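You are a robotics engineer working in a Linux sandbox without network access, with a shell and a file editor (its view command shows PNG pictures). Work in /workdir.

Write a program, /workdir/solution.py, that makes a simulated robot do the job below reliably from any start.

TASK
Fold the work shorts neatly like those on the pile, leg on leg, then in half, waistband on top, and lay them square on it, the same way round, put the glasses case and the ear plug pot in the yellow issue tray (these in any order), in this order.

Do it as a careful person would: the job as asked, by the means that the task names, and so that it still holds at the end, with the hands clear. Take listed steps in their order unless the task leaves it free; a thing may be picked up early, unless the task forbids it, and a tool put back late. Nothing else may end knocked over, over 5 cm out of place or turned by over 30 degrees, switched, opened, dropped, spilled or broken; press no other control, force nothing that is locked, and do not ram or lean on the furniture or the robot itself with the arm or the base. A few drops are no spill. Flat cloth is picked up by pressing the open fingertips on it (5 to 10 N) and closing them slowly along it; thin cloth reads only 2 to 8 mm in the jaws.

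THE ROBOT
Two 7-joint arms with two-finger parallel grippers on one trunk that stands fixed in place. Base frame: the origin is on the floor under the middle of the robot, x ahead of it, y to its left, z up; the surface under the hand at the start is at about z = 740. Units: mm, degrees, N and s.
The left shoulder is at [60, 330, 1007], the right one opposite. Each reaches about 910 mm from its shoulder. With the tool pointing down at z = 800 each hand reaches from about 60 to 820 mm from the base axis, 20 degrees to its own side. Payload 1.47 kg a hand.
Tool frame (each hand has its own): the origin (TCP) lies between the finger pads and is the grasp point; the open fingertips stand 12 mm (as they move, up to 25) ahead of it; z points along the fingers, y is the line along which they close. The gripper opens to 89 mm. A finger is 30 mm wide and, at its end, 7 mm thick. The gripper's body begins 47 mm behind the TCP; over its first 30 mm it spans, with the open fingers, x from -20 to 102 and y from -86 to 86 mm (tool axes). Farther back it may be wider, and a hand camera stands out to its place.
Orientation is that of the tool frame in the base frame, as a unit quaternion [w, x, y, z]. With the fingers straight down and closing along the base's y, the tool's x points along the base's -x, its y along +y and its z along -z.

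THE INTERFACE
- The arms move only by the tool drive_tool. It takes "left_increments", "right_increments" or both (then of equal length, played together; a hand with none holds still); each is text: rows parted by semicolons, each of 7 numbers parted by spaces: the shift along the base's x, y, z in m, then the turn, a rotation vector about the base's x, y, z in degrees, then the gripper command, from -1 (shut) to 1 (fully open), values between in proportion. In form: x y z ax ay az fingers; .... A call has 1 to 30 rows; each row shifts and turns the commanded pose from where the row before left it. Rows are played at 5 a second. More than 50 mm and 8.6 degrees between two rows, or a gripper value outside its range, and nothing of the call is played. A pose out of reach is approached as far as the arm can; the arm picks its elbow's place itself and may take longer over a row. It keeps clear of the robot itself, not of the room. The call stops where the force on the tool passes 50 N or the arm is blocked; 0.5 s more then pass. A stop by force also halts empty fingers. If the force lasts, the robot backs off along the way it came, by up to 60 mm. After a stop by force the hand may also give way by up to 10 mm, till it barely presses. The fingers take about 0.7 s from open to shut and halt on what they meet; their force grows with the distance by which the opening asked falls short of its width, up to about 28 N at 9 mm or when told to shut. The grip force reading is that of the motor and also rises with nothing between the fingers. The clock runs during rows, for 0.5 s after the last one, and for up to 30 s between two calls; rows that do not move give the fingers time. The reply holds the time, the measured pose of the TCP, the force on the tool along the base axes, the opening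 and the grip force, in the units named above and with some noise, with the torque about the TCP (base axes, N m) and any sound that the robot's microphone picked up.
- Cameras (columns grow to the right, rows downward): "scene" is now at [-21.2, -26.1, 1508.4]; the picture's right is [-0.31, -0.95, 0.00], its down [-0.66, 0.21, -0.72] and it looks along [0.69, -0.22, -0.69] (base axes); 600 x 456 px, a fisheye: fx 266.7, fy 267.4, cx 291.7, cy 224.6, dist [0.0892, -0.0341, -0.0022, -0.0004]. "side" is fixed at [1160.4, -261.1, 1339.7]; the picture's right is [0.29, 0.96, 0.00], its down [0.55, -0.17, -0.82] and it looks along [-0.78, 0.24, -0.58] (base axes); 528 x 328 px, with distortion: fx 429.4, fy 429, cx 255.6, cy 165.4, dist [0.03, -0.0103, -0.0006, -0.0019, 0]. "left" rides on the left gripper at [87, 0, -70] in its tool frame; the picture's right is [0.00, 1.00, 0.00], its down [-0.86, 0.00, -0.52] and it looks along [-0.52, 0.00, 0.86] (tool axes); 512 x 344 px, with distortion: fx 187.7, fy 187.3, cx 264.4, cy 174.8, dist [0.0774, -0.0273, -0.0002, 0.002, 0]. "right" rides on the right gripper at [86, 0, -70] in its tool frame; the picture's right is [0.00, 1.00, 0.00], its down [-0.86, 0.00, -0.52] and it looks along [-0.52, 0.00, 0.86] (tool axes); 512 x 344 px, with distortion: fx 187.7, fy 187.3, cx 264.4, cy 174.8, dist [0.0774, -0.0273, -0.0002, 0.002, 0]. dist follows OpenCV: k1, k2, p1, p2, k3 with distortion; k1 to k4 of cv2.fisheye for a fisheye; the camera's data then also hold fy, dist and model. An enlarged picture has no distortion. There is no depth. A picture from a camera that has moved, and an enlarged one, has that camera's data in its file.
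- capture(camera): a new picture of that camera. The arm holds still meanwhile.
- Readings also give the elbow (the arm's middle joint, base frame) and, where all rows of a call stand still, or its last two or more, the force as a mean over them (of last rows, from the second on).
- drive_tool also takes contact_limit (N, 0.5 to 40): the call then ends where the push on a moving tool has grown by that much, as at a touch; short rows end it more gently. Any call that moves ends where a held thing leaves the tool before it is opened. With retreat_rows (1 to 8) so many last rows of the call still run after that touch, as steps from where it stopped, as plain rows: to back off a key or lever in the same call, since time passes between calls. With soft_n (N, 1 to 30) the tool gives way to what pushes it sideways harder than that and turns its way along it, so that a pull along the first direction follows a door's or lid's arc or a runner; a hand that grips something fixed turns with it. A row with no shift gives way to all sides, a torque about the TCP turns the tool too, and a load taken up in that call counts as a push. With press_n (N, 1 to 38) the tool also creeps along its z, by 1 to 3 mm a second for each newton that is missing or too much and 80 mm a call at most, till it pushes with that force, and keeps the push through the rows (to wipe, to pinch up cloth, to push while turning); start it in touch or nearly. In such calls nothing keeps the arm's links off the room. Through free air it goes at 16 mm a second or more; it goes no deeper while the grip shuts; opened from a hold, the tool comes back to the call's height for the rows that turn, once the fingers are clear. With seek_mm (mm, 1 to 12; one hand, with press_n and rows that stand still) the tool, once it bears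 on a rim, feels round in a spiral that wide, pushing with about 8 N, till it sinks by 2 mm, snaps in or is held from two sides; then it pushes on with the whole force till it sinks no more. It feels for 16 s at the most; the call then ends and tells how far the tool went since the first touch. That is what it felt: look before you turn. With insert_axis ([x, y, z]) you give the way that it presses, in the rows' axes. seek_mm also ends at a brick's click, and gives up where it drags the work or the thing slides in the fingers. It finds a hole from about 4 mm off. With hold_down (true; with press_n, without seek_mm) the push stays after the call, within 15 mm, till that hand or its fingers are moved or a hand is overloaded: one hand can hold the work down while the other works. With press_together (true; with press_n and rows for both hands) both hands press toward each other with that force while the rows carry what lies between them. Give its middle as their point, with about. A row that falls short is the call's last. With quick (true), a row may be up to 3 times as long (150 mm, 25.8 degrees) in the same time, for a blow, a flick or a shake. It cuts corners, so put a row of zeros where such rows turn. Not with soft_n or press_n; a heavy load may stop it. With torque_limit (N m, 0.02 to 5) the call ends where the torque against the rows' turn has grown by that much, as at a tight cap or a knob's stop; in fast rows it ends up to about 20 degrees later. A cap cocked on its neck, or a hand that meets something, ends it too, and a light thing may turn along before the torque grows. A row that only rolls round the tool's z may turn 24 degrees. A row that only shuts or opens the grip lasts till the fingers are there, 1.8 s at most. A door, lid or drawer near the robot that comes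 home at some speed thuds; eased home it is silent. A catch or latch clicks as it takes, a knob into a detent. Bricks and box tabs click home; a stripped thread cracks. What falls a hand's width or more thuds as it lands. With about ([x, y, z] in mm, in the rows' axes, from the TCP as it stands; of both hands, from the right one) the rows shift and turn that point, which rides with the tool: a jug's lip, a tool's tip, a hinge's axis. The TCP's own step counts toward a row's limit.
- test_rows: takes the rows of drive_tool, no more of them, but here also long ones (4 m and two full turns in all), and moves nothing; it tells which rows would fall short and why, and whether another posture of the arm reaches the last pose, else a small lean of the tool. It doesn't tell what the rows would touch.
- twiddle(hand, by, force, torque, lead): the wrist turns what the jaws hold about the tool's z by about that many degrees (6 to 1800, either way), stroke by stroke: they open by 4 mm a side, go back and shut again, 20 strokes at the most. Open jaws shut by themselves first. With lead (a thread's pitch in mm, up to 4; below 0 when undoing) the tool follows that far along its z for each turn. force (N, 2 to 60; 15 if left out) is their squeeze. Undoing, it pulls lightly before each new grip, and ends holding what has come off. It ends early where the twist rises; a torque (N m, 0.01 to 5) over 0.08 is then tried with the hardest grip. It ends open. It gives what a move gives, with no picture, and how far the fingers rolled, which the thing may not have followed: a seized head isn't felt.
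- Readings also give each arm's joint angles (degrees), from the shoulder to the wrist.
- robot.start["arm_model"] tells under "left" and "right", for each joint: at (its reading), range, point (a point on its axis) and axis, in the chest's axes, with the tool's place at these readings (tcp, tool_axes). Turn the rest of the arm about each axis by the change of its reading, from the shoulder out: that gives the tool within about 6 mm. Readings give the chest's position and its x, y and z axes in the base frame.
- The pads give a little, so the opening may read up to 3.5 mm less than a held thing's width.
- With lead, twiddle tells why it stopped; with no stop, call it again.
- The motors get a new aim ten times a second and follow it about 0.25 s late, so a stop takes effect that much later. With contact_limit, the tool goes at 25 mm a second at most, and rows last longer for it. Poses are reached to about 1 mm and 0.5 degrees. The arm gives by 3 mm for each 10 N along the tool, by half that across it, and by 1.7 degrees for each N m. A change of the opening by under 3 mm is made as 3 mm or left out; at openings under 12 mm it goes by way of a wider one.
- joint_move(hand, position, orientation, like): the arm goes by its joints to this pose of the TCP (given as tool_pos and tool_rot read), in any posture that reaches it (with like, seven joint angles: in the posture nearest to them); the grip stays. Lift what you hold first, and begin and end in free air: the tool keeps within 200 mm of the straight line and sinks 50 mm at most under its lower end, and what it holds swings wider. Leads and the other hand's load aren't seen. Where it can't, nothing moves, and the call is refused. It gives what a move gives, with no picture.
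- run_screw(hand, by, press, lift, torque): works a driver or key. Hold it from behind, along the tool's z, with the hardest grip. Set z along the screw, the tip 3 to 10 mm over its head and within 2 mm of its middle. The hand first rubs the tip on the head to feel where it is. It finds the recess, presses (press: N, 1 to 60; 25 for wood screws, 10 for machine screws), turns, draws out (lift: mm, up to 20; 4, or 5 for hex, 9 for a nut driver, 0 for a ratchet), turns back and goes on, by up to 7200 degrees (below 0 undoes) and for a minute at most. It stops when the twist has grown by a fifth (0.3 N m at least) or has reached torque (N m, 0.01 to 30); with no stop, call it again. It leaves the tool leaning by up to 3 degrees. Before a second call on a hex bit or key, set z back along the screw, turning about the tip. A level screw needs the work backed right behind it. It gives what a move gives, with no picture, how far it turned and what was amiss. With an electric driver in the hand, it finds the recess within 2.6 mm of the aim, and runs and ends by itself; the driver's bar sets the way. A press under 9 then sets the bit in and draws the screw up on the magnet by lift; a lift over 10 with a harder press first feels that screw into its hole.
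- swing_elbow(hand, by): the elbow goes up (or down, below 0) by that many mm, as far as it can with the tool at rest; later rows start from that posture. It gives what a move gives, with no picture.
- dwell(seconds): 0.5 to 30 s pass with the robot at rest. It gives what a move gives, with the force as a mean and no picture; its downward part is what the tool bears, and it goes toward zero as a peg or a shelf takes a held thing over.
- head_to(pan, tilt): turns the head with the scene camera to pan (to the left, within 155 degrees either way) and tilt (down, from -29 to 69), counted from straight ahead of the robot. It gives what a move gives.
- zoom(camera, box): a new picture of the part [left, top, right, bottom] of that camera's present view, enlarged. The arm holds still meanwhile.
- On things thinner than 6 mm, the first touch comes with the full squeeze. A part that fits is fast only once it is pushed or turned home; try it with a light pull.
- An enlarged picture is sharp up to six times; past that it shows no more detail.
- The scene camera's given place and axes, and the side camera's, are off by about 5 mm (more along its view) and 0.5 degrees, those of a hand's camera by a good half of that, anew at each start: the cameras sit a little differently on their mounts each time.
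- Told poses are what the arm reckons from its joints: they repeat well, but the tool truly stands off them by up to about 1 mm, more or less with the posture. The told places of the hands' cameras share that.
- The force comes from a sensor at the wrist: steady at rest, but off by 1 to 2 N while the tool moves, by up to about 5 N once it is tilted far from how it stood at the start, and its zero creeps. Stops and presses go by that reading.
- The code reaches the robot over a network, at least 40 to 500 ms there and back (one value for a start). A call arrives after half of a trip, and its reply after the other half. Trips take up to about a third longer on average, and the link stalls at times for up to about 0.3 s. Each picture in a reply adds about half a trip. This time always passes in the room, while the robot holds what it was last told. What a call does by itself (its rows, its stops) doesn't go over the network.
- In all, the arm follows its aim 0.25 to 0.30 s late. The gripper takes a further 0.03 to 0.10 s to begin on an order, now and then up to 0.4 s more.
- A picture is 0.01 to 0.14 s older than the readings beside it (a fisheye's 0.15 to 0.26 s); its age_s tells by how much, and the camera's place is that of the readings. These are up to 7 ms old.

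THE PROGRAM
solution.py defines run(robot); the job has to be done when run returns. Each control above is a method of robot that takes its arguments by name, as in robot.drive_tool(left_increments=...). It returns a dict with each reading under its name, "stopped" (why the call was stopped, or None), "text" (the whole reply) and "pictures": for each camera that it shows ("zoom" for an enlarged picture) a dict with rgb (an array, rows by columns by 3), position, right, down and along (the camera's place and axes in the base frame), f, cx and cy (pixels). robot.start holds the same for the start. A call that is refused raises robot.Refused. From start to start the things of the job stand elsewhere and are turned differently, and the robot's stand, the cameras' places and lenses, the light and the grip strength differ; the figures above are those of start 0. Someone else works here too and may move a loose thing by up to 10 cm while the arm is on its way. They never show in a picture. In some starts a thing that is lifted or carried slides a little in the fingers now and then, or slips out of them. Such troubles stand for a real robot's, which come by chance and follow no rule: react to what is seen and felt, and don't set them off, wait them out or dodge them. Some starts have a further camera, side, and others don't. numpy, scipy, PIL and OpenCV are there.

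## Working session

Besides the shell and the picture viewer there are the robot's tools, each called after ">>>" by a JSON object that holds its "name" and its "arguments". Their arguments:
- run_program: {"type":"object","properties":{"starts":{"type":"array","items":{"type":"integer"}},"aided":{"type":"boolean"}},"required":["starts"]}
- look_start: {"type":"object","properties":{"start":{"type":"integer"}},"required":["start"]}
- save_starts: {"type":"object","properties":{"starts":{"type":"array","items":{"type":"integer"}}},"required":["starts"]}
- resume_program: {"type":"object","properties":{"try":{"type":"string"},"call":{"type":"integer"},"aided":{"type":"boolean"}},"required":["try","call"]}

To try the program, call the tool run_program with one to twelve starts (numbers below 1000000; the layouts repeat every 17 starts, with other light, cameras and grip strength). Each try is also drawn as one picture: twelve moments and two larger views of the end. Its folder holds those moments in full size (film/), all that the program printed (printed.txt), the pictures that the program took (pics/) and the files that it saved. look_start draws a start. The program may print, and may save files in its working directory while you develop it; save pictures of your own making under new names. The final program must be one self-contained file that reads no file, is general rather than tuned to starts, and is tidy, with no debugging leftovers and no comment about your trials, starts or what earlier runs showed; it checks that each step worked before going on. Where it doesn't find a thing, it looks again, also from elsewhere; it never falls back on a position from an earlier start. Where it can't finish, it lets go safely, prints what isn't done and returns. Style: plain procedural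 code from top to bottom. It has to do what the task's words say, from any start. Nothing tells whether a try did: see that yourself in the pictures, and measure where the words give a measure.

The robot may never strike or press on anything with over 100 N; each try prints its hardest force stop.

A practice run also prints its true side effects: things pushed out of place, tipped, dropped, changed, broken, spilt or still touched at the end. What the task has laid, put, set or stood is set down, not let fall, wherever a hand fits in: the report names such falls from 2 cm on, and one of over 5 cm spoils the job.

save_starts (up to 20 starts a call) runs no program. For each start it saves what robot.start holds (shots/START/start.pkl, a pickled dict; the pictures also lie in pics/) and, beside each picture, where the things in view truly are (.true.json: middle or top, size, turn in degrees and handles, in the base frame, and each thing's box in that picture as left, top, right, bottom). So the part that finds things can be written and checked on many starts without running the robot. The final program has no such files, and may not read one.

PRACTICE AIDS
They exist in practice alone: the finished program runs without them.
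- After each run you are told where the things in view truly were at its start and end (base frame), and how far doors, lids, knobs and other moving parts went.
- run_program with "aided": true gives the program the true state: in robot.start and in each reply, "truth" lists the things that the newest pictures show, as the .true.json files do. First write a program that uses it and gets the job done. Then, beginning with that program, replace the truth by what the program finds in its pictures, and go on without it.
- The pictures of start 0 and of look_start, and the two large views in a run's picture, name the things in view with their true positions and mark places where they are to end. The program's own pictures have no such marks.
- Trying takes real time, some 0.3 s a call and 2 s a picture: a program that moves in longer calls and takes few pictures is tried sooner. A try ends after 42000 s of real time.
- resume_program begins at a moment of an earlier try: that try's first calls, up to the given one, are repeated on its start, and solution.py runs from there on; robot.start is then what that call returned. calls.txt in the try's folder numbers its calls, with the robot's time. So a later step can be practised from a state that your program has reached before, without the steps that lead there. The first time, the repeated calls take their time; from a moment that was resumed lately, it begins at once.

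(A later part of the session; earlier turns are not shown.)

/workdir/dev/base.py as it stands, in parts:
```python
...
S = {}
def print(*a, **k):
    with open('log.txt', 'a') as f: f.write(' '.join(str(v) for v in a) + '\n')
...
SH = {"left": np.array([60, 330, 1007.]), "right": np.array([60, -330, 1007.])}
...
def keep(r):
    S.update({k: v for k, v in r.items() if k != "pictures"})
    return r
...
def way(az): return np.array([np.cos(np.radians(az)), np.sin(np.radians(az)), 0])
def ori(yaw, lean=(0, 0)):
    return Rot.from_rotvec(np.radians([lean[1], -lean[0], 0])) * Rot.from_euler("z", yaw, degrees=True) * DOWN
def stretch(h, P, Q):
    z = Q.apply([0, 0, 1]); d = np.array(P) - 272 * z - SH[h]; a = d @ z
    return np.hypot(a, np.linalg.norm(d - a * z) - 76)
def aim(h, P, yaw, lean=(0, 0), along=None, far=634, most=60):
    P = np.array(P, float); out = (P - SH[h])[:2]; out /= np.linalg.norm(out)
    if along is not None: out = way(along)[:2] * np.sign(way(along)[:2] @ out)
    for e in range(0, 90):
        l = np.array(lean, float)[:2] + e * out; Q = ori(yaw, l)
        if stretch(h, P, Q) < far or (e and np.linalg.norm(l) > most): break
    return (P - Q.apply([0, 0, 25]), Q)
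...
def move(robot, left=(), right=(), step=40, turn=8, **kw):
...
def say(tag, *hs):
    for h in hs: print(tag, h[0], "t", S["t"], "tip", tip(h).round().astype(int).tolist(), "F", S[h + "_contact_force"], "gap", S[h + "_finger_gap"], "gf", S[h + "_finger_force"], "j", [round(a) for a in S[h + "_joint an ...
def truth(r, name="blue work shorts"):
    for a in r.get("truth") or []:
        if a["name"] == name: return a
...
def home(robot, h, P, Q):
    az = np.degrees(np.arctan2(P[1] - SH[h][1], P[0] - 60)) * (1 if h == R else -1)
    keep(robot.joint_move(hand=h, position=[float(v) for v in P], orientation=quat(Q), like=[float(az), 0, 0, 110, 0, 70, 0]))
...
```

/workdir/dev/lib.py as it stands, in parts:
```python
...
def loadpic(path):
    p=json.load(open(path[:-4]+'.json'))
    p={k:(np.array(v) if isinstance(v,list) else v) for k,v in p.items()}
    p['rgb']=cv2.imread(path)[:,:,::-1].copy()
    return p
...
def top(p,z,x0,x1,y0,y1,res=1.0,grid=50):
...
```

View /workdir/pics/a.png

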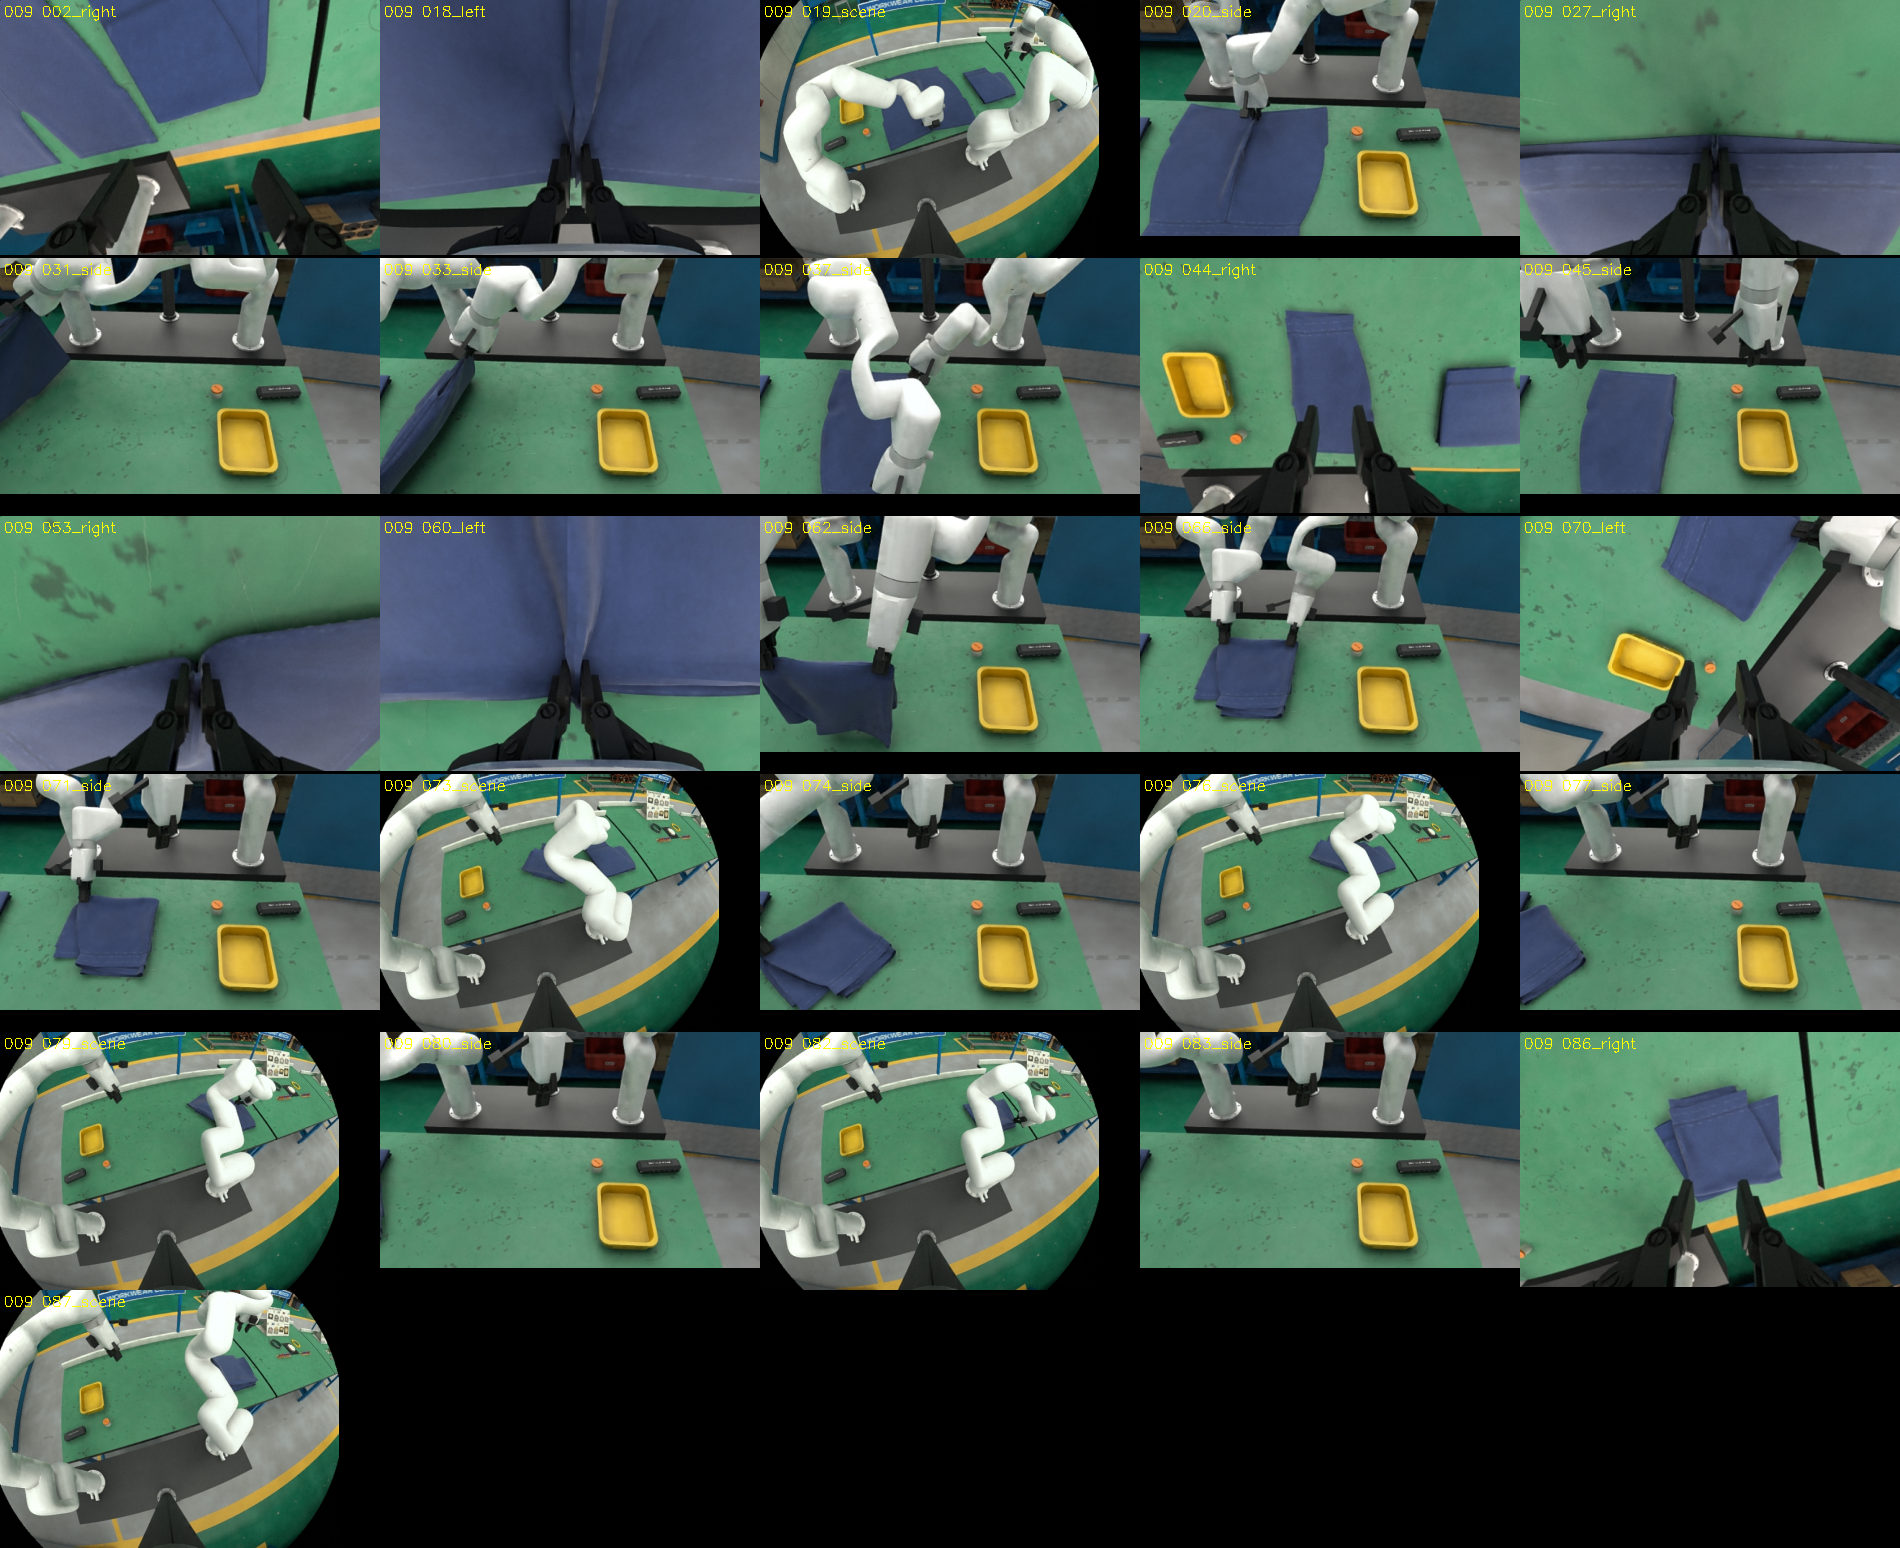

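```bash
cd /workdir
for s in 2 14 12; do echo == $s; grep -v own runs/009_start$s/log.txt | cut -c1-150; done; python3 - <<'E'
import sys; sys.path.insert(0,'dev')
from lib import *
a=top(loadpic('runs/009_start1/pics/044_right.png'),752,230,790,-350,60,0.8)
b=top(loadpic('runs/009_start1/pics/086_right.png'),785,230,790,-880,-440,0.8)
c=top(loadpic('runs/009_start1/pics/071_side.png'),760,230,790,-350,60,0.8)
cv2.imwrite('pics/a.png',np.hstack([a,c,b]))
E
```

```text
== 2
O [ 350. -205.    0.]
pile {'name': 'folded work shorts', 'centre': [520.0, -724.0, 764.0], 'size': [317.0, 278.0, 16.0], 'yaw': -92.0, 'tilt': 0, 'foot_top_z': [756.0, 772
pinched lean 0 l t 22.1 tip [380, -205, 741] F [0.2, 2.1, 7.1] gap 0.0 gf 0.5 j [39, 47, 26, 88, -24, 51, 74]
STOP stopped in row 1 (left hand): the held thing left the tool; the commanded pose is now the 
pinched lean 0 l t 34.6 tip [380, -207, 742] F [0.9, -0.7, 7.5] gap 7.2 gf 3.7 j [39, 47, 26, 87, -24, 51, 73]
pinched lean 9 r t 46.8 tip [808, -204, 744] F [-1.1, 0.2, 6.9] gap 5.2 gf 28.5 j [7, 70, 8, 42, -11, 59, 18]
lifted l t 49.6 tip [378, -153, 1030] F [0.6, -1.0, -2.1] gap 4.0 gf 28.1 j [-31, 38, 89, 110, 3, 47, 23]
lifted r t 49.6 tip [766, -336, 969] F [-0.9, 0.4, -1.6] gap 4.8 gf 27.6 j [-3, 45, 6, 49, -5, 78, 26]
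over l t 52.4 tip [340, -360, 1023] F [0.8, -0.2, -2.1] gap 4.0 gf 27.8 j [17, 50, 64, 78, -4, 42, 34]
over r t 52.4 tip [730, -542, 978] F [-1.1, 0.4, -0.6] gap 4.8 gf 27.8 j [-19, 44, 3, 49, -3, 78, 8]
half l t 56.8 tip [392, -204, 903] F [0.8, 0.1, -1.4] gap 4.0 gf 28.0 j [1, 32, 58, 108, -6, 34, 42]
half r t 56.8 tip [812, -297, 874] F [-0.5, 0.1, -0.6] gap 4.8 gf 27.8 j [2, 54, 3, 52, -9, 62, 20]
laid l t 61.7 tip [340, -32, 756] F [0.5, -0.3, -0.5] gap 4.0 gf 28.4 j [-25, 34, 63, 152, -3, -8, 31]
laid r t 61.7 tip [770, -32, 757] F [0.8, 0.0, 0.2] gap 4.8 gf 27.8 j [33, 69, -8, 46, -22, 55, 42]
look r t 73.0 tip [640, -149, 1090] F [0.3, -0.2, 0.0] gap 28.0 gf 0.1 j [23, 14, -4, 80, -4, 72, 20]
piece 788.0 -2.0 -268.0 near 308.0
pinched lean 0 r t 84.5 tip [523, -242, 745] F [0.5, 1.5, 10.0] gap 8.8 gf 28.3 j [20, 20, -9, 129, 5, 32, 97]
pinched lean 11 l t 93.2 tip [522, -37, 747] F [0.4, -0.7, 9.4] gap 9.5 gf 26.0 j [44, 34, -9, 107, 26, 34, -74]
hang l t 98.3 tip [749, -35, 1008] F [-0.1, -0.2, -1.5] gap 8.8 gf 23.8 j [33, 46, -13, 51, 16, 59, -69]
hang r t 98.3 tip [748, -243, 1011] F [0.0, 0.4, -0.8] gap 6.8 gf 23.8 j [16, 28, -10, 76, 2, 58, 96]
laid2 l t 105.0 tip [450, -37, 761] F [0.6, 0.4, 0.5] gap 7.2 gf 18.8 j [98, 38, -45, 144, 10, -25, -33]
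laid2 r t 105.0 tip [450, -240, 761] F [0.9, -0.2, 0.3] gap 6.8 gf 23.6 j [63, 22, -38, 170, 9, -44, 113]
look l t 110.7 tip [550, 23, 1080] F [0.3, -0.2, -0.6] gap 36.0 gf 0.0 j [72, 28, -64, 73, 35, 92, -47]
goal [ 400.0849261  -805.43455194    0.        ] -2.0
[([493, -275], 238), ([649, -313], 275), ([666, -435], 276), ([665, -567], 273), ([635, -693], 266), ([553, -791], 251), ([400, -805], 223)]
drag r t 115.2 tip [662, -393, 767] F [-0.1, 0.3, -0.2] gap 6.8 gf 24.0 j [-7, 62, -29, 63, -117, -64, 166]
  short right 133 aim [ 651. -619.  827.] at [657.6, -487.1, 817.4] [-17.0, 80.4, -55.3, 29.0, -94.6, -83.9, 175.2]
drag r t 117.8 tip [666, -477, 796] F [-0.2, 0.2, -0.6] gap 6.8 gf 23.7 j [-17, 80, -55, 29, -95, -84, 175]
  short right 285 aim [ 577. -771.  812.] at [654.9, -496.7, 817.6] [-18.1, 80.5, -55.4, 28.5, -94.8, -83.9, 175.2]
drag r t 119.0 tip [663, -487, 796] F [0.3, 0.1, -1.1] gap 6.8 gf 23.9 j [-18, 80, -55, 28, -95, -84, 175]
  short right 330 aim [ 388. -805.  812.] at [623.4, -574.4, 816.3] [-26.7, 82.7, -61.5, 25.2, -88.7, -86.3, 175.1]
drag r t 121.0 tip [633, -566, 795] F [0.3, -0.4, -0.4] gap 6.8 gf 23.5 j [-27, 83, -62, 25, -89, -86, 175]
  short right 152 aim [ 606. -683. 1085.] at [576.6, -591.1, 966.8] [-27.2, 66.0, -54.6, 24.4, -109.7, -95.8, 173.2]
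look r t 125.9 tip [584, -586, 944] F [0.1, 0.2, 0.0] gap 35.5 gf 0.1 j [-27, 66, -55, 24, -110, -96, 173]
== 14
O [ 250. -355.    0.]
pile {'name': 'folded work shorts', 'centre': [478.0, -853.0, 764.0], 'size': [317.0, 278.0, 16.0], 'yaw': -95.0, 'tilt': 0, 'foot_top_z': [756.0, 772
  short left 53 aim [ 282. -355.  773.] at [285.5, -343.9, 823.9] [61.3, 61.8, 26.8, 50.2, -31.5, 71.7, 84.4]
pinched lean 6 l t 26.2 tip [286, -356, 743] F [1.2, 0.7, 7.4] gap 8.0 gf 3.0 j [60, 72, 37, 45, -44, 71, 88]
STOP stopped in row 1 (left hand): the held thing left the tool; the commanded pose is now the 
pinched lean 6 l t 35.0 tip [286, -356, 743] F [1.0, 0.0, 6.4] gap 6.5 gf 22.6 j [55, 77, 55, 43, -62, 77, 92]
pinched lean 0 r t 53.2 tip [607, -323, 743] F [-0.7, -0.1, 6.8] gap 8.0 gf 3.7 j [-13, 32, 15, 110, -12, 39, 38]
lifted l t 56.2 tip [288, -169, 1031] F [5.2, -4.1, -2.5] gap 6.0 gf 20.8 j [-28, 69, 106, 119, -46, 50, 64]
lifted r t 56.2 tip [669, -353, 971] F [-4.9, 2.5, -0.4] gap 5.2 gf 27.3 j [-14, 29, 16, 73, -8, 79, 28]
over l t 59.2 tip [304, -419, 1023] F [6.5, -4.9, -2.5] gap 6.0 gf 20.7 j [26, 71, 85, 63, -45, 50, 56]
over r t 59.2 tip [689, -603, 977] F [-6.0, 2.9, -0.1] gap 5.2 gf 27.4 j [-28, 44, 10, 50, -7, 82, 5]
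half l t 63.6 tip [352, -263, 904] F [7.7, -2.9, -1.7] gap 6.0 gf 21.0 j [0, 61, 80, 98, -54, 47, 75]
half r t 63.6 tip [772, -356, 875] F [-8.0, 1.5, -0.4] gap 5.2 gf 27.6 j [-5, 54, 10, 49, -14, 74, 17]
laid l t 68.5 tip [300, -93, 757] F [6.7, -1.7, -0.6] gap 5.5 gf 21.0 j [-22, 51, 62, 136, -102, 11, 122]
laid r t 68.5 tip [731, -93, 756] F [-5.6, -0.2, -0.4] gap 5.2 gf 28.1 j [26, 66, 4, 48, -30, 69, 39]
look r t 80.2 tip [600, -210, 1090] F [0.1, -0.1, -0.5] gap 28.0 gf 0.0 j [23, 2, -9, 96, -3, 68, 15]
piece 744.0 -50.0 -324.0 near 258.0
pinched lean 0 r t 91.9 tip [478, -300, 744] F [-0.4, 1.1, 8.5] gap 10.8 gf 25.6 j [17, 13, -13, 140, 6, 28, 89]
pinched lean 11 l t 100.3 tip [480, -86, 747] F [1.3, -1.0, 10.4] gap 9.2 gf 28.1 j [47, 33, -4, 108, 22, 31, -64]
hang l t 104.9 tip [647, -84, 1008] F [0.1, -0.1, -1.5] gap 5.5 gf 21.5 j [43, 29, -11, 76, 8, 51, -59]
hang r t 104.9 tip [651, -300, 1014] F [-0.2, 0.1, -0.5] gap 10.5 gf 24.1 j [15, 6, -12, 105, 0, 49, 93]
laid2 l t 113.5 tip [356, -86, 765] F [0.6, -0.3, -0.7] gap 5.5 gf 21.2 j [4, 32, 60, 137, -111, 50, 60]
laid2 r t 113.5 tip [349, -300, 760] F [0.0, -0.5, -0.4] gap 10.5 gf 24.6 j [142, 47, -84, 176, 155, 23, 3]
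look l t 119.0 tip [449, -27, 1079] F [-0.5, -0.8, 0.3] gap 35.5 gf 0.2 j [26, 4, 13, 92, 7, 78, -22]
goal [ 353.10752804 -938.10303694    0.        ] -5.0
[([392, -334], 238), ([548, -372], 275), ([597, -509], 281), ([627, -660], 281), ([622, -810], 275), ([540, -931], 257), ([353, -938], 220)]
drag r t 123.8 tip [583, -460, 765] F [0.2, 0.5, -0.4] gap 10.0 gf 23.1 j [32, 54, -68, 114, 86, 78, -41]
drag r t 128.1 tip [630, -712, 804] F [-0.5, 0.4, -0.6] gap 10.0 gf 23.2 j [-21, 71, -59, 52, 82, 95, -30]
drag r t 131.8 tip [580, -897, 791] F [-0.2, 0.6, -0.4] gap 10.0 gf 23.4 j [-38, 77, -57, 43, 91, 79, -31]
drag r t 135.8 tip [353, -938, 789] F [0.8, 0.1, -0.7] gap 10.5 gf 24.3 j [-31, 65, -66, 84, 91, 79, -18]
look r t 142.8 tip [510, -835, 1059] F [-0.1, -0.4, -0.4] gap 36.0 gf 0.1 j [-23, 53, -76, 45, 62, 99, -47]
== 12
O [ 400. -355.    0.]
pile {'name': 'folded work shorts', 'centre': [613.0, -863.0, 764.0], 'size': [317.0, 278.0, 16.0], 'yaw': -99.0, 'tilt': 0, 'foot_top_z': [756.0, 772
pinched lean 61 l t 25.5 tip [457, -357, 756] F [-0.8, 3.3, 15.2] gap 2.7 gf 7.4 j [70, 85, 17, 32, -86, 71, 109]
  short left 12 aim [ 435. -357.  780.] at [433.3, -354.8, 768.6] [69.5, 82.2, 17.5, 35.8, -86.0, 70.4, 110.0]
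pinched lean 61 l t 34.8 tip [451, -358, 757] F [0.0, 1.6, 11.6] gap 6.5 gf 21.5 j [70, 82, 16, 36, -86, 70, 111]
  short left 9 aim [ 451. -158.  944.] at [449.1, -157.4, 935.4] [-12.7, 40.6, 69.3, 107.2, -27.6, 35.9, 62.6]
pinched lean 4 r t 49.1 tip [795, -339, 744] F [-0.9, 0.7, 7.1] gap 5.3 gf 27.9 j [-2, 68, 4, 45, -6, 62, 25]
lifted l t 51.9 tip [449, -169, 1030] F [0.7, -1.0, -1.5] gap 6.1 gf 20.1 j [-18, 54, 85, 90, -17, 58, 31]
lifted r t 51.9 tip [833, -360, 967] F [-2.0, 1.0, -1.6] gap 4.9 gf 27.3 j [-4, 48, 4, 50, -3, 60, 25]
over l t 55.4 tip [391, -420, 1024] F [1.0, -0.6, -1.1] gap 6.1 gf 19.0 j [31, 67, 68, 48, -20, 50, 36]
over r t 55.4 tip [779, -601, 978] F [-1.2, 0.7, -0.9] gap 4.9 gf 28.3 j [-21, 47, 2, 49, -2, 62, 5]
half l t 59.6 tip [442, -264, 902] F [1.2, -0.3, -1.1] gap 5.7 gf 19.6 j [8, 53, 61, 84, -28, 45, 52]
half r t 59.6 tip [863, -358, 876] F [-1.9, -0.3, -0.4] gap 4.9 gf 27.5 j [-1, 58, 1, 49, -8, 50, 16]
laid l t 64.5 tip [390, -92, 757] F [1.6, 0.2, 0.8] gap 5.7 gf 19.6 j [-12, 41, 51, 135, -34, 0, 60]
laid r t 64.5 tip [820, -91, 756] F [0.0, 0.5, 1.2] gap 4.9 gf 28.2 j [30, 70, -14, 48, -20, 45, 39]
look r t 75.4 tip [690, -208, 1090] F [0.0, 0.1, 0.0] gap 28.1 gf 0.2 j [15, 21, -4, 70, -1, 74, 12]
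piece 842.0 -78.0 -334.0 near 354.0
pinched lean 0 r t 87.5 tip [577, -310, 744] F [2.0, 0.9, 7.3] gap 11.8 gf 27.9 j [14, 27, -12, 118, 10, 36, 85]
pinched lean 11 l t 95.7 tip [576, -116, 750] F [0.2, -2.0, 9.5] gap 9.5 gf 28.1 j [42, 49, -5, 80, 19, 45, -64]
  short left 9 aim [ 785. -106. 1032.] at [784.1, -102.4, 1024.5] [33.9, 52.2, -6.8, 50.9, 13.5, 32.1, -66.3]
hang l t 101.4 tip [799, -112, 1007] F [0.7, 0.9, -1.2] gap 8.7 gf 26.1 j [34, 52, -7, 51, 14, 32, -66]
hang r t 101.4 tip [798, -310, 1013] F [-0.2, 0.1, -0.5] gap 11.0 gf 27.9 j [9, 40, -14, 56, 10, 65, 87]
laid2 l t 108.1 tip [500, -115, 760] F [1.4, 0.7, 0.4] gap 8.7 gf 26.6 j [91, 45, -42, 124, 5, -13, -28]
laid2 r t 108.1 tip [501, -310, 760] F [0.3, -0.1, 0.3] gap 11.0 gf 28.4 j [17, 20, -12, 163, 0, -43, 97]
look l t 114.5 tip [600, -57, 1080] F [0.0, 0.0, -0.2] gap 35.7 gf 0.1 j [52, 42, -46, 45, 39, 94, -38]
goal [ 485.27725665 -921.49263737    0.        ] -9.0
[([543, -344], 238), ([699, -382], 275), ([747, -517], 281), ([775, -668], 281), ([766, -816], 274), ([679, -932], 255), ([485, -921], 216)]
drag r t 119.4 tip [733, -470, 764] F [-0.4, 0.7, 0.0] gap 8.4 gf 26.5 j [-62, 76, 68, 78, -44, 53, 33]
drag r t 123.6 tip [778, -719, 806] F [-0.2, 0.6, 0.3] gap 8.0 gf 25.6 j [-61, 85, 70, 47, -42, 47, 5]
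drag r t 127.1 tip [720, -899, 790] F [0.8, 1.8, 1.1] gap 8.4 gf 25.8 j [-70, 96, 74, 45, -45, 21, -4]
drag r t 131.1 tip [485, -922, 790] F [1.4, 0.5, 0.4] gap 8.7 gf 27.5 j [-99, 68, 59, 79, -43, 40, 56]
look r t 138.2 tip [658, -837, 1060] F [0.0, 0.0, 0.2] gap 35.7 gf 0.1 j [-67, 55, 66, 47, -56, 68, -3]
```

View /workdir/pics/a.png

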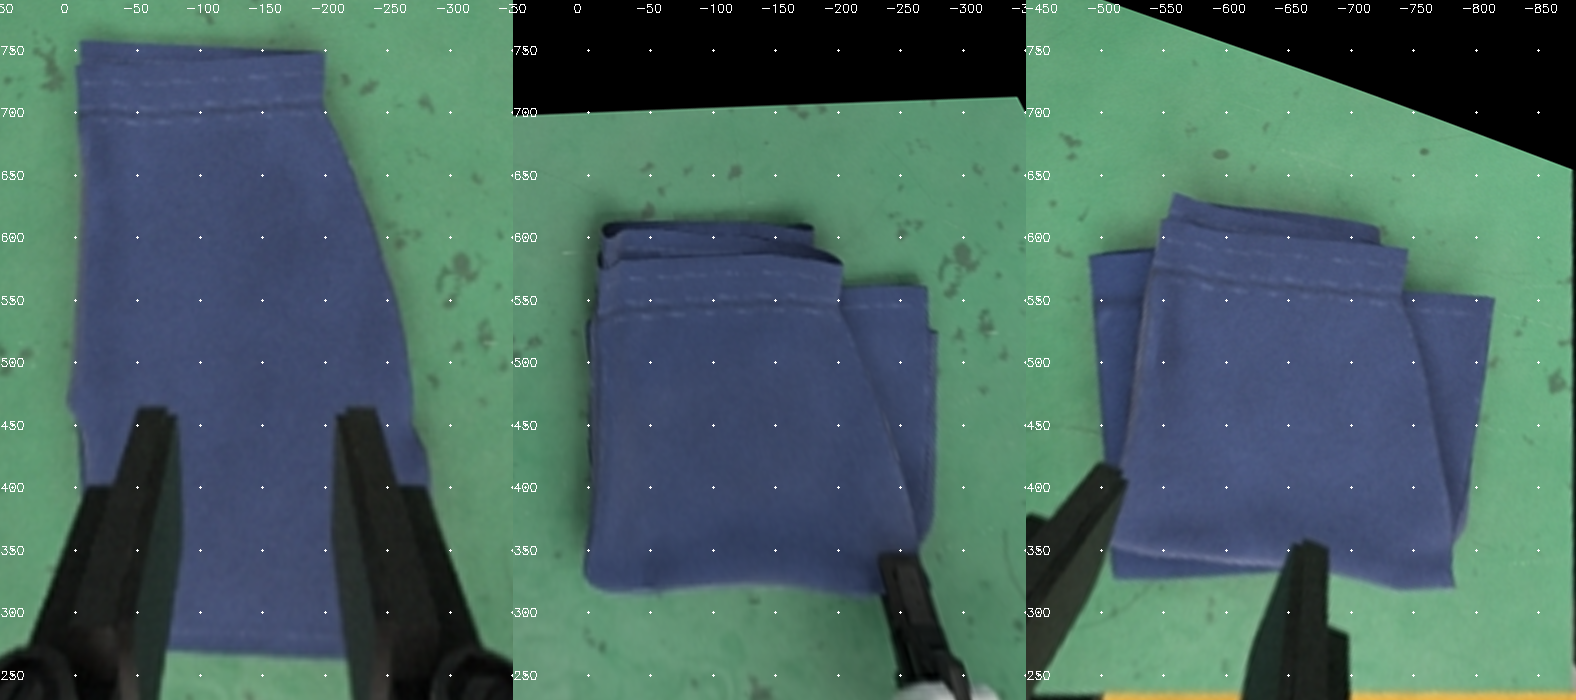

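```bash
cd /workdir; for s in 2 14 12; do echo == $s; grep own runs/009_start$s/log.txt | cut -c1-200 | sed 's/\.0//g' | head -12; done; python3 - <<'E'
import cv2,glob,numpy as np
rows=[]
for s in (2,14,12):
    fs=sorted(glob.glob(f'runs/009_start{s}/pics/*.png'))
    print([f.split('/')[-1][:-4] for f in fs])
E
```

```text
== 2
  own [[316, 41, 745], [324, -463, 753], [814, -404, 746], [808, -10, 750]] neck [827, -205, 742] c [577, -208, 743] top 770 open 0.94
  own [[316, 43, 742], [289, -386, 755], [779, -400, 747], [808, -11, 750]] neck [823, -206, 742] c [567, -188, 747] top 796 open 0.87
  own [[325, 52, 742], [296, -388, 755], [789, -382, 746], [814, -27, 750]] neck [822, -204, 759] c [571, -186, 747] top 796 open 0.85
  own [[284, -305, 777], [265, -345, 783], [707, -558, 799], [730, -511, 802]] neck [744, -547, 992] c [511, -441, 894] top 1034 open 0.14
  own [[300, -315, 742], [298, -325, 771], [781, -402, 753], [783, -385, 741]] neck [826, -298, 890] c [573, -283, 797] top 917 open 0.32
  own [[299, -279, 741], [300, -282, 771], [783, -203, 763], [782, -196, 744]] neck [781, -26, 774] c [546, -132, 747] top 776 open 0.47
  own [[299, -279, 741], [300, -282, 771], [784, -204, 762], [782, -196, 744]] neck [788, -9, 755] c [546, -132, 746] top 776 open 0.49
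  own [[333, -299, 742], [335, -302, 772], [765, -220, 762], [769, -208, 744]] neck [789, -25, 756] c [549, -138, 746] top 772 open 0.46
  own [[332, -288, 742], [334, -289, 773], [762, -207, 762], [765, -196, 744]] neck [771, -12, 757] c [548, -134, 747] top 780 open 0.44
  own [[717, -286, 814], [684, -279, 825], [808, -205, 783], [773, -200, 766]] neck [824, -28, 768] c [754, -134, 906] top 1034 open 0.1
  own [[637, -279, 761], [589, -275, 741], [690, -202, 769], [694, -195, 745]] neck [703, -11, 759] c [549, -131, 751] top 780 open 0.29
  own [[637, -279, 760], [589, -275, 741], [690, -202, 768], [695, -195, 745]] neck [704, -11, 755] c [549, -131, 751] top 780 open 0.29
== 14
  own [[216, -108, 743], [219, -607, 744], [710, -554, 745], [708, -160, 750]] neck [726, -355, 742] c [477, -356, 743] top 771 open 0.94
  own [[209, -100, 742], [176, -199, 680], [504, -492, 745], [697, -158, 747]] neck [627, -336, 742] c [414, -242, 772] top 926 open 0.6
  own [[209, -100, 742], [177, -202, 680], [517, -479, 745], [696, -171, 748]] neck [628, -334, 759] c [415, -242, 771] top 926 open 0.58
  own [[245, -359, 777], [230, -387, 786], [665, -615, 804], [685, -580, 804]] neck [710, -611, 992] c [472, -500, 902] top 1039 open 0.11
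  own [[257, -378, 742], [256, -381, 760], [742, -447, 754], [747, -434, 742]] neck [795, -358, 889] c [532, -340, 805] top 926 open 0.28
  own [[251, -340, 742], [250, -342, 758], [734, -261, 762], [736, -255, 746]] neck [752, -85, 772] c [500, -188, 747] top 781 open 0.47
  own [[251, -340, 742], [250, -342, 759], [735, -261, 762], [736, -254, 746]] neck [750, -70, 753] c [500, -187, 746] top 766 open 0.49
  own [[275, -354, 742], [275, -357, 760], [719, -274, 761], [727, -262, 745]] neck [747, -85, 758] c [502, -192, 746] top 766 open 0.47
  own [[273, -350, 742], [272, -344, 758], [717, -263, 761], [724, -251, 746]] neck [732, -72, 760] c [500, -189, 746] top 773 open 0.46
  own [[519, -95, 742], [628, -342, 806], [700, -266, 780], [598, -162, 742]] neck [714, -86, 762] c [646, -145, 871] top 1030 open 0.14
  own [[493, -84, 741], [545, -337, 742], [590, -260, 747], [591, -161, 741]] neck [601, -80, 787] c [482, -144, 755] top 793 open 0.35
  own [[493, -84, 741], [545, -337, 742], [590, -261, 747], [591, -161, 741]] neck [602, -81, 787] c [483, -144, 754] top 792 open 0.36
== 12
  own [[378, -123, 747], [384, -607, 743], [875, -555, 745], [871, -159, 750]] neck [880, -355, 742] c [643, -359, 743] top 768 open 0.92
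  own [[355, -63, 742], [283, -232, 724], [692, -507, 744], [840, -158, 750]] neck [812, -348, 742] c [580, -250, 769] top 924 open 0.66
  own [[355, -62, 742], [281, -238, 727], [704, -493, 744], [838, -169, 750]] neck [812, -345, 756] c [582, -250, 769] top 924 open 0.64
  own [[330, -384, 779], [314, -412, 779], [759, -620, 802], [784, -577, 804]] neck [794, -607, 992] c [563, -511, 894] top 1031 open 0.13
  own [[357, -379, 742], [350, -390, 752], [835, -457, 754], [843, -443, 741]] neck [878, -359, 891] c [629, -345, 798] top 913 open 0.31
  own [[351, -332, 741], [347, -343, 749], [834, -264, 762], [837, -256, 744]] neck [834, -87, 772] c [600, -190, 747] top 776 open 0.47
  own [[351, -332, 741], [347, -343, 750], [834, -264, 761], [837, -256, 743]] neck [842, -73, 755] c [601, -189, 747] top 778 open 0.48
  own [[371, -346, 742], [375, -361, 758], [819, -277, 761], [831, -262, 743]] neck [842, -86, 760] c [603, -194, 747] top 780 open 0.47
  own [[370, -344, 742], [372, -353, 754], [817, -266, 763], [828, -252, 744]] neck [826, -76, 762] c [601, -192, 746] top 771 open 0.46
  own [[588, -125, 743], [803, -349, 807], [833, -270, 781], [791, -192, 745]] neck [788, -149, 749] c [778, -162, 853] top 1030 open 0.19
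  own [[570, -129, 741], [698, -352, 742], [734, -272, 778], [797, -179, 742]] neck [768, -140, 761] c [645, -162, 756] top 805 open 0.33
  own [[570, -129, 741], [698, -352, 742], [735, -273, 778], [797, -179, 741]] neck [769, -138, 758] c [646, -162, 756] top 801 open 0.33
['000_left', '000_right', '000_scene', '000_side', '002_right', '017_left', '019_scene', '020_side', '026_right', '030_side', '033_side', '035_side', '042_right', '043_side', '051_right', '057_left', '060_side', '063_side', '067_left', '068_side', '070_scene', '071_side', '073_scene', '074_side', '076_scene', '077_side', '079_scene', '080_side', '083_right', '084_scene']
['000_left', '000_right', '000_scene', '000_side', '002_right', '017_left', '020_scene', '021_side', '028_right', '032_side', '034_side', '037_side', '044_right', '045_side', '053_right', '059_left', '062_side', '065_side', '068_left', '069_side', '072_scene', '073_side', '075_scene', '076_side', '078_scene', '079_side', '081_scene', '082_side', '085_right', '086_scene']
['000_left', '000_right', '000_scene', '000_side', '002_right', '017_left', '019_scene', '020_side', '026_right', '030_side', '033_side', '035_side', '042_right', '043_side', '051_right', '057_left', '060_side', '063_side', '067_left', '068_side', '070_scene', '071_side', '073_scene', '074_side', '076_scene', '077_side', '079_scene', '080_side', '083_right', '085_scene']
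```

```bash
cd /workdir; cat > dev/m.py <<'E'
import sys,glob,cv2,numpy as np
# usage: m.py cols width run:name,name run:name ...
cols=int(sys.argv[1]);W=int(sys.argv[2]);H=int(W*0.68);ims=[]
for a in sys.argv[3:]:
    run,names=a.split(':')
    r,s=run.split('_')
    for n in names.split(','):
        for f in sorted(glob.glob(f'/workdir/runs/{r}_start{s}/pics/*{n}*.png')):
            im=cv2.imread(f);k=min(W/im.shape[1],H/im.shape[0]);im=cv2.resize(im,None,fx=k,fy=k,interpolation=cv2.INTER_AREA)
            c=np.zeros((H,W,3),'uint8');c[:im.shape[0],:im.shape[1]]=im[:H,:W]
            cv2.putText(c,run+' '+f.split('/')[-1][:-4],(3,16),0,.5,(0,255,255),1);ims.append(c)
while len(ims)%cols: ims.append(ims[0]*0)
cv2.imwrite('/workdir/pics/a.png',np.vstack([np.hstack(ims[i:i+cols]) for i in range(0,len(ims),cols)]))
E
python3 dev/m.py 5 380 009_2:020_s,042_r,051_r,057_l,068_s 009_14:021_s,044_r,053_r,059_l,062_s 009_12:020_s,042_r,051_r,057_l,060_s
```

```text
(no output)
```

View /workdir/pics/a.png

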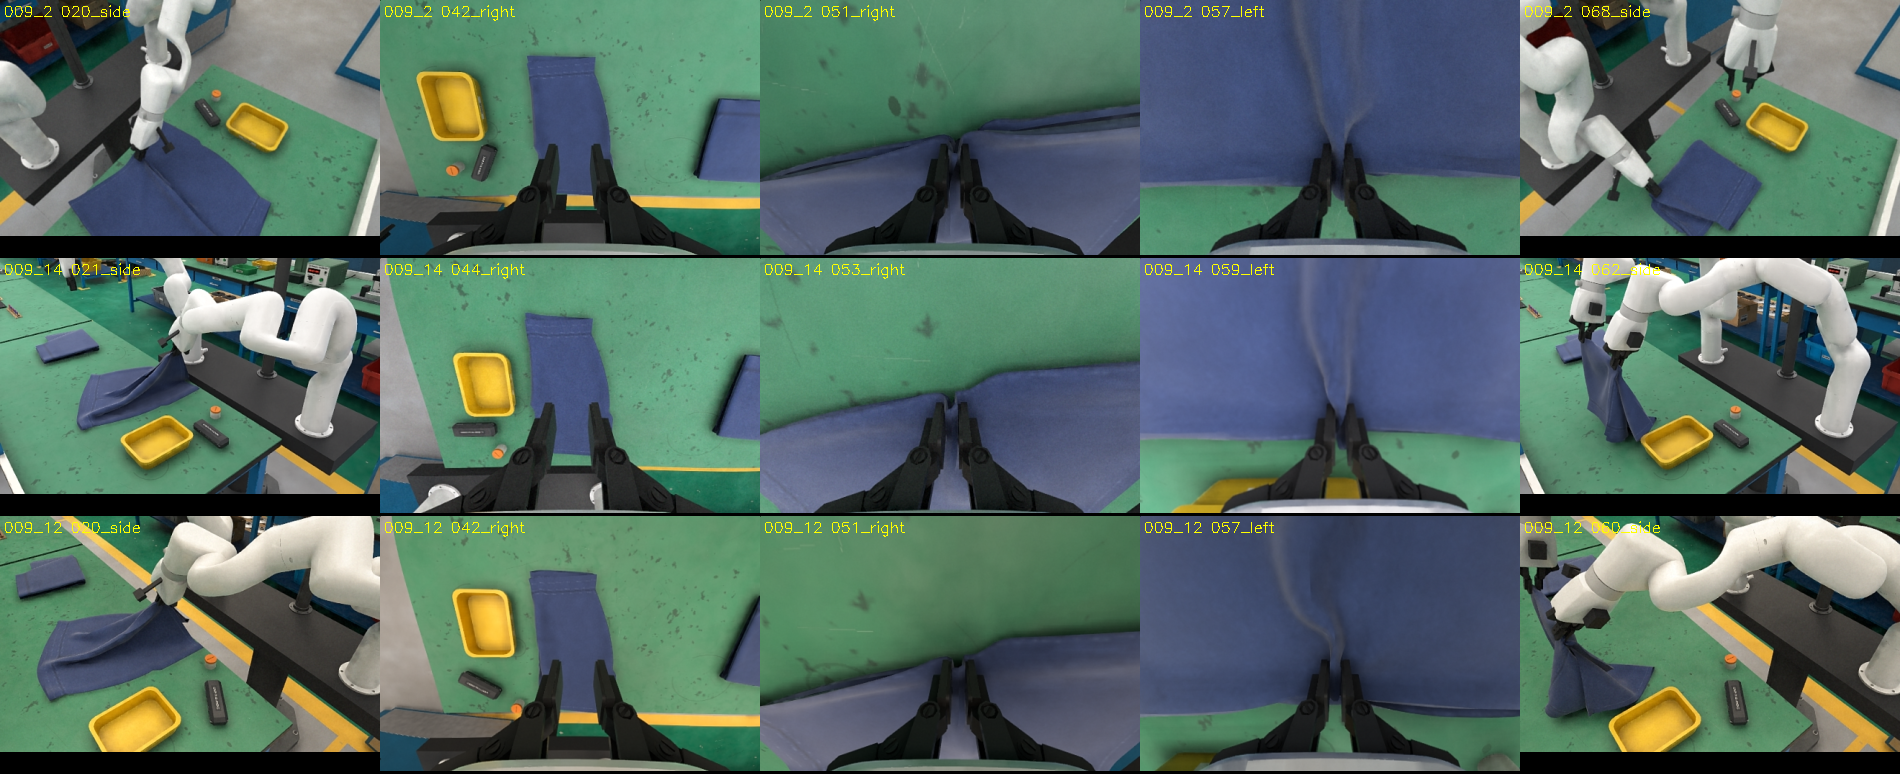

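```bash
cd /workdir
cat > dev/d1.py <<'E'
def viewpose(h, P, dist, yaw):
    P = np.array(P, float); out = (P - SH[h])[:2]; out /= np.linalg.norm(out)
    for e in range(0, 60):
        Q = ori(yaw, 16 * way(yaw + 180)[:2] + e * out)
        T = P - Q.apply(dist * np.array([-0.284, 0, 0.959]) + [87, 0, -70])
        if stretch(h, T + Q.apply([0, 0, 25]), Q) < 625: break
    return T, Q
def run(robot):
    keep(robot.start)
    sh = truth(robot.start)
    O = np.array([sh["own_corners"][0][0], sh["centre"][1], 0.0]); print("O", O)
    home(robot, R, [170, -720, 1000], ori(105))
    home(robot, L, [250, 620, 1000], ori(235))
    keep(robot.head_to(pan=-25, tilt=52))
    robot.capture(camera="scene"); say("park", L, R)
    home(robot, L, *viewpose(L, O + [170, 430, 750], 420, 180)); say("things", L)
    r = robot.capture(camera=L); print([a for a in r["truth"] if "shorts" not in a["name"]])
    home(robot, R, *viewpose(R, O + [200, -505, 770], 400, 160)); say("pile", R)
    r = robot.capture(camera=R); print([a for a in r["truth"] if "folded" in a["name"]])
    home(robot, R, *viewpose(R, O + [440, 0, 745], 280, 180)); say("neck", R)
    robot.capture(camera=R)
    home(robot, R, [350, -700, 1050], ori(130))
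    home(robot, L, *viewpose(L, O + [50, 0, 745], 250, 150)); say("hem", L)
    robot.capture(camera=L)
    T, Q = aim(L, O + [28, 0, 775], 180, along=180, far=640)
    move(robot, left=[(T + [0, 0, 50], Q), (T, Q)]); say("hem pinch lean %d" % np.degrees(np.arccos(-Q.apply([0, 0, 1])[2])), L)
    move(robot, left=[aim(L, O + [28, 25, 800], 180, (0, -45))]); say("leaned", L)
    T, Q = aim(R, O + [452, 0, 780], 180, along=180)
    move(robot, right=[(T + [0, -120, 150], Q), (T + [0, 0, 60], Q), (T, Q)]); say("neck", R)
    print(S["left_elbow"], S["right_elbow"])
E
cat dev/base.py dev/d1.py > solution.py
```

```text
(no output)
```

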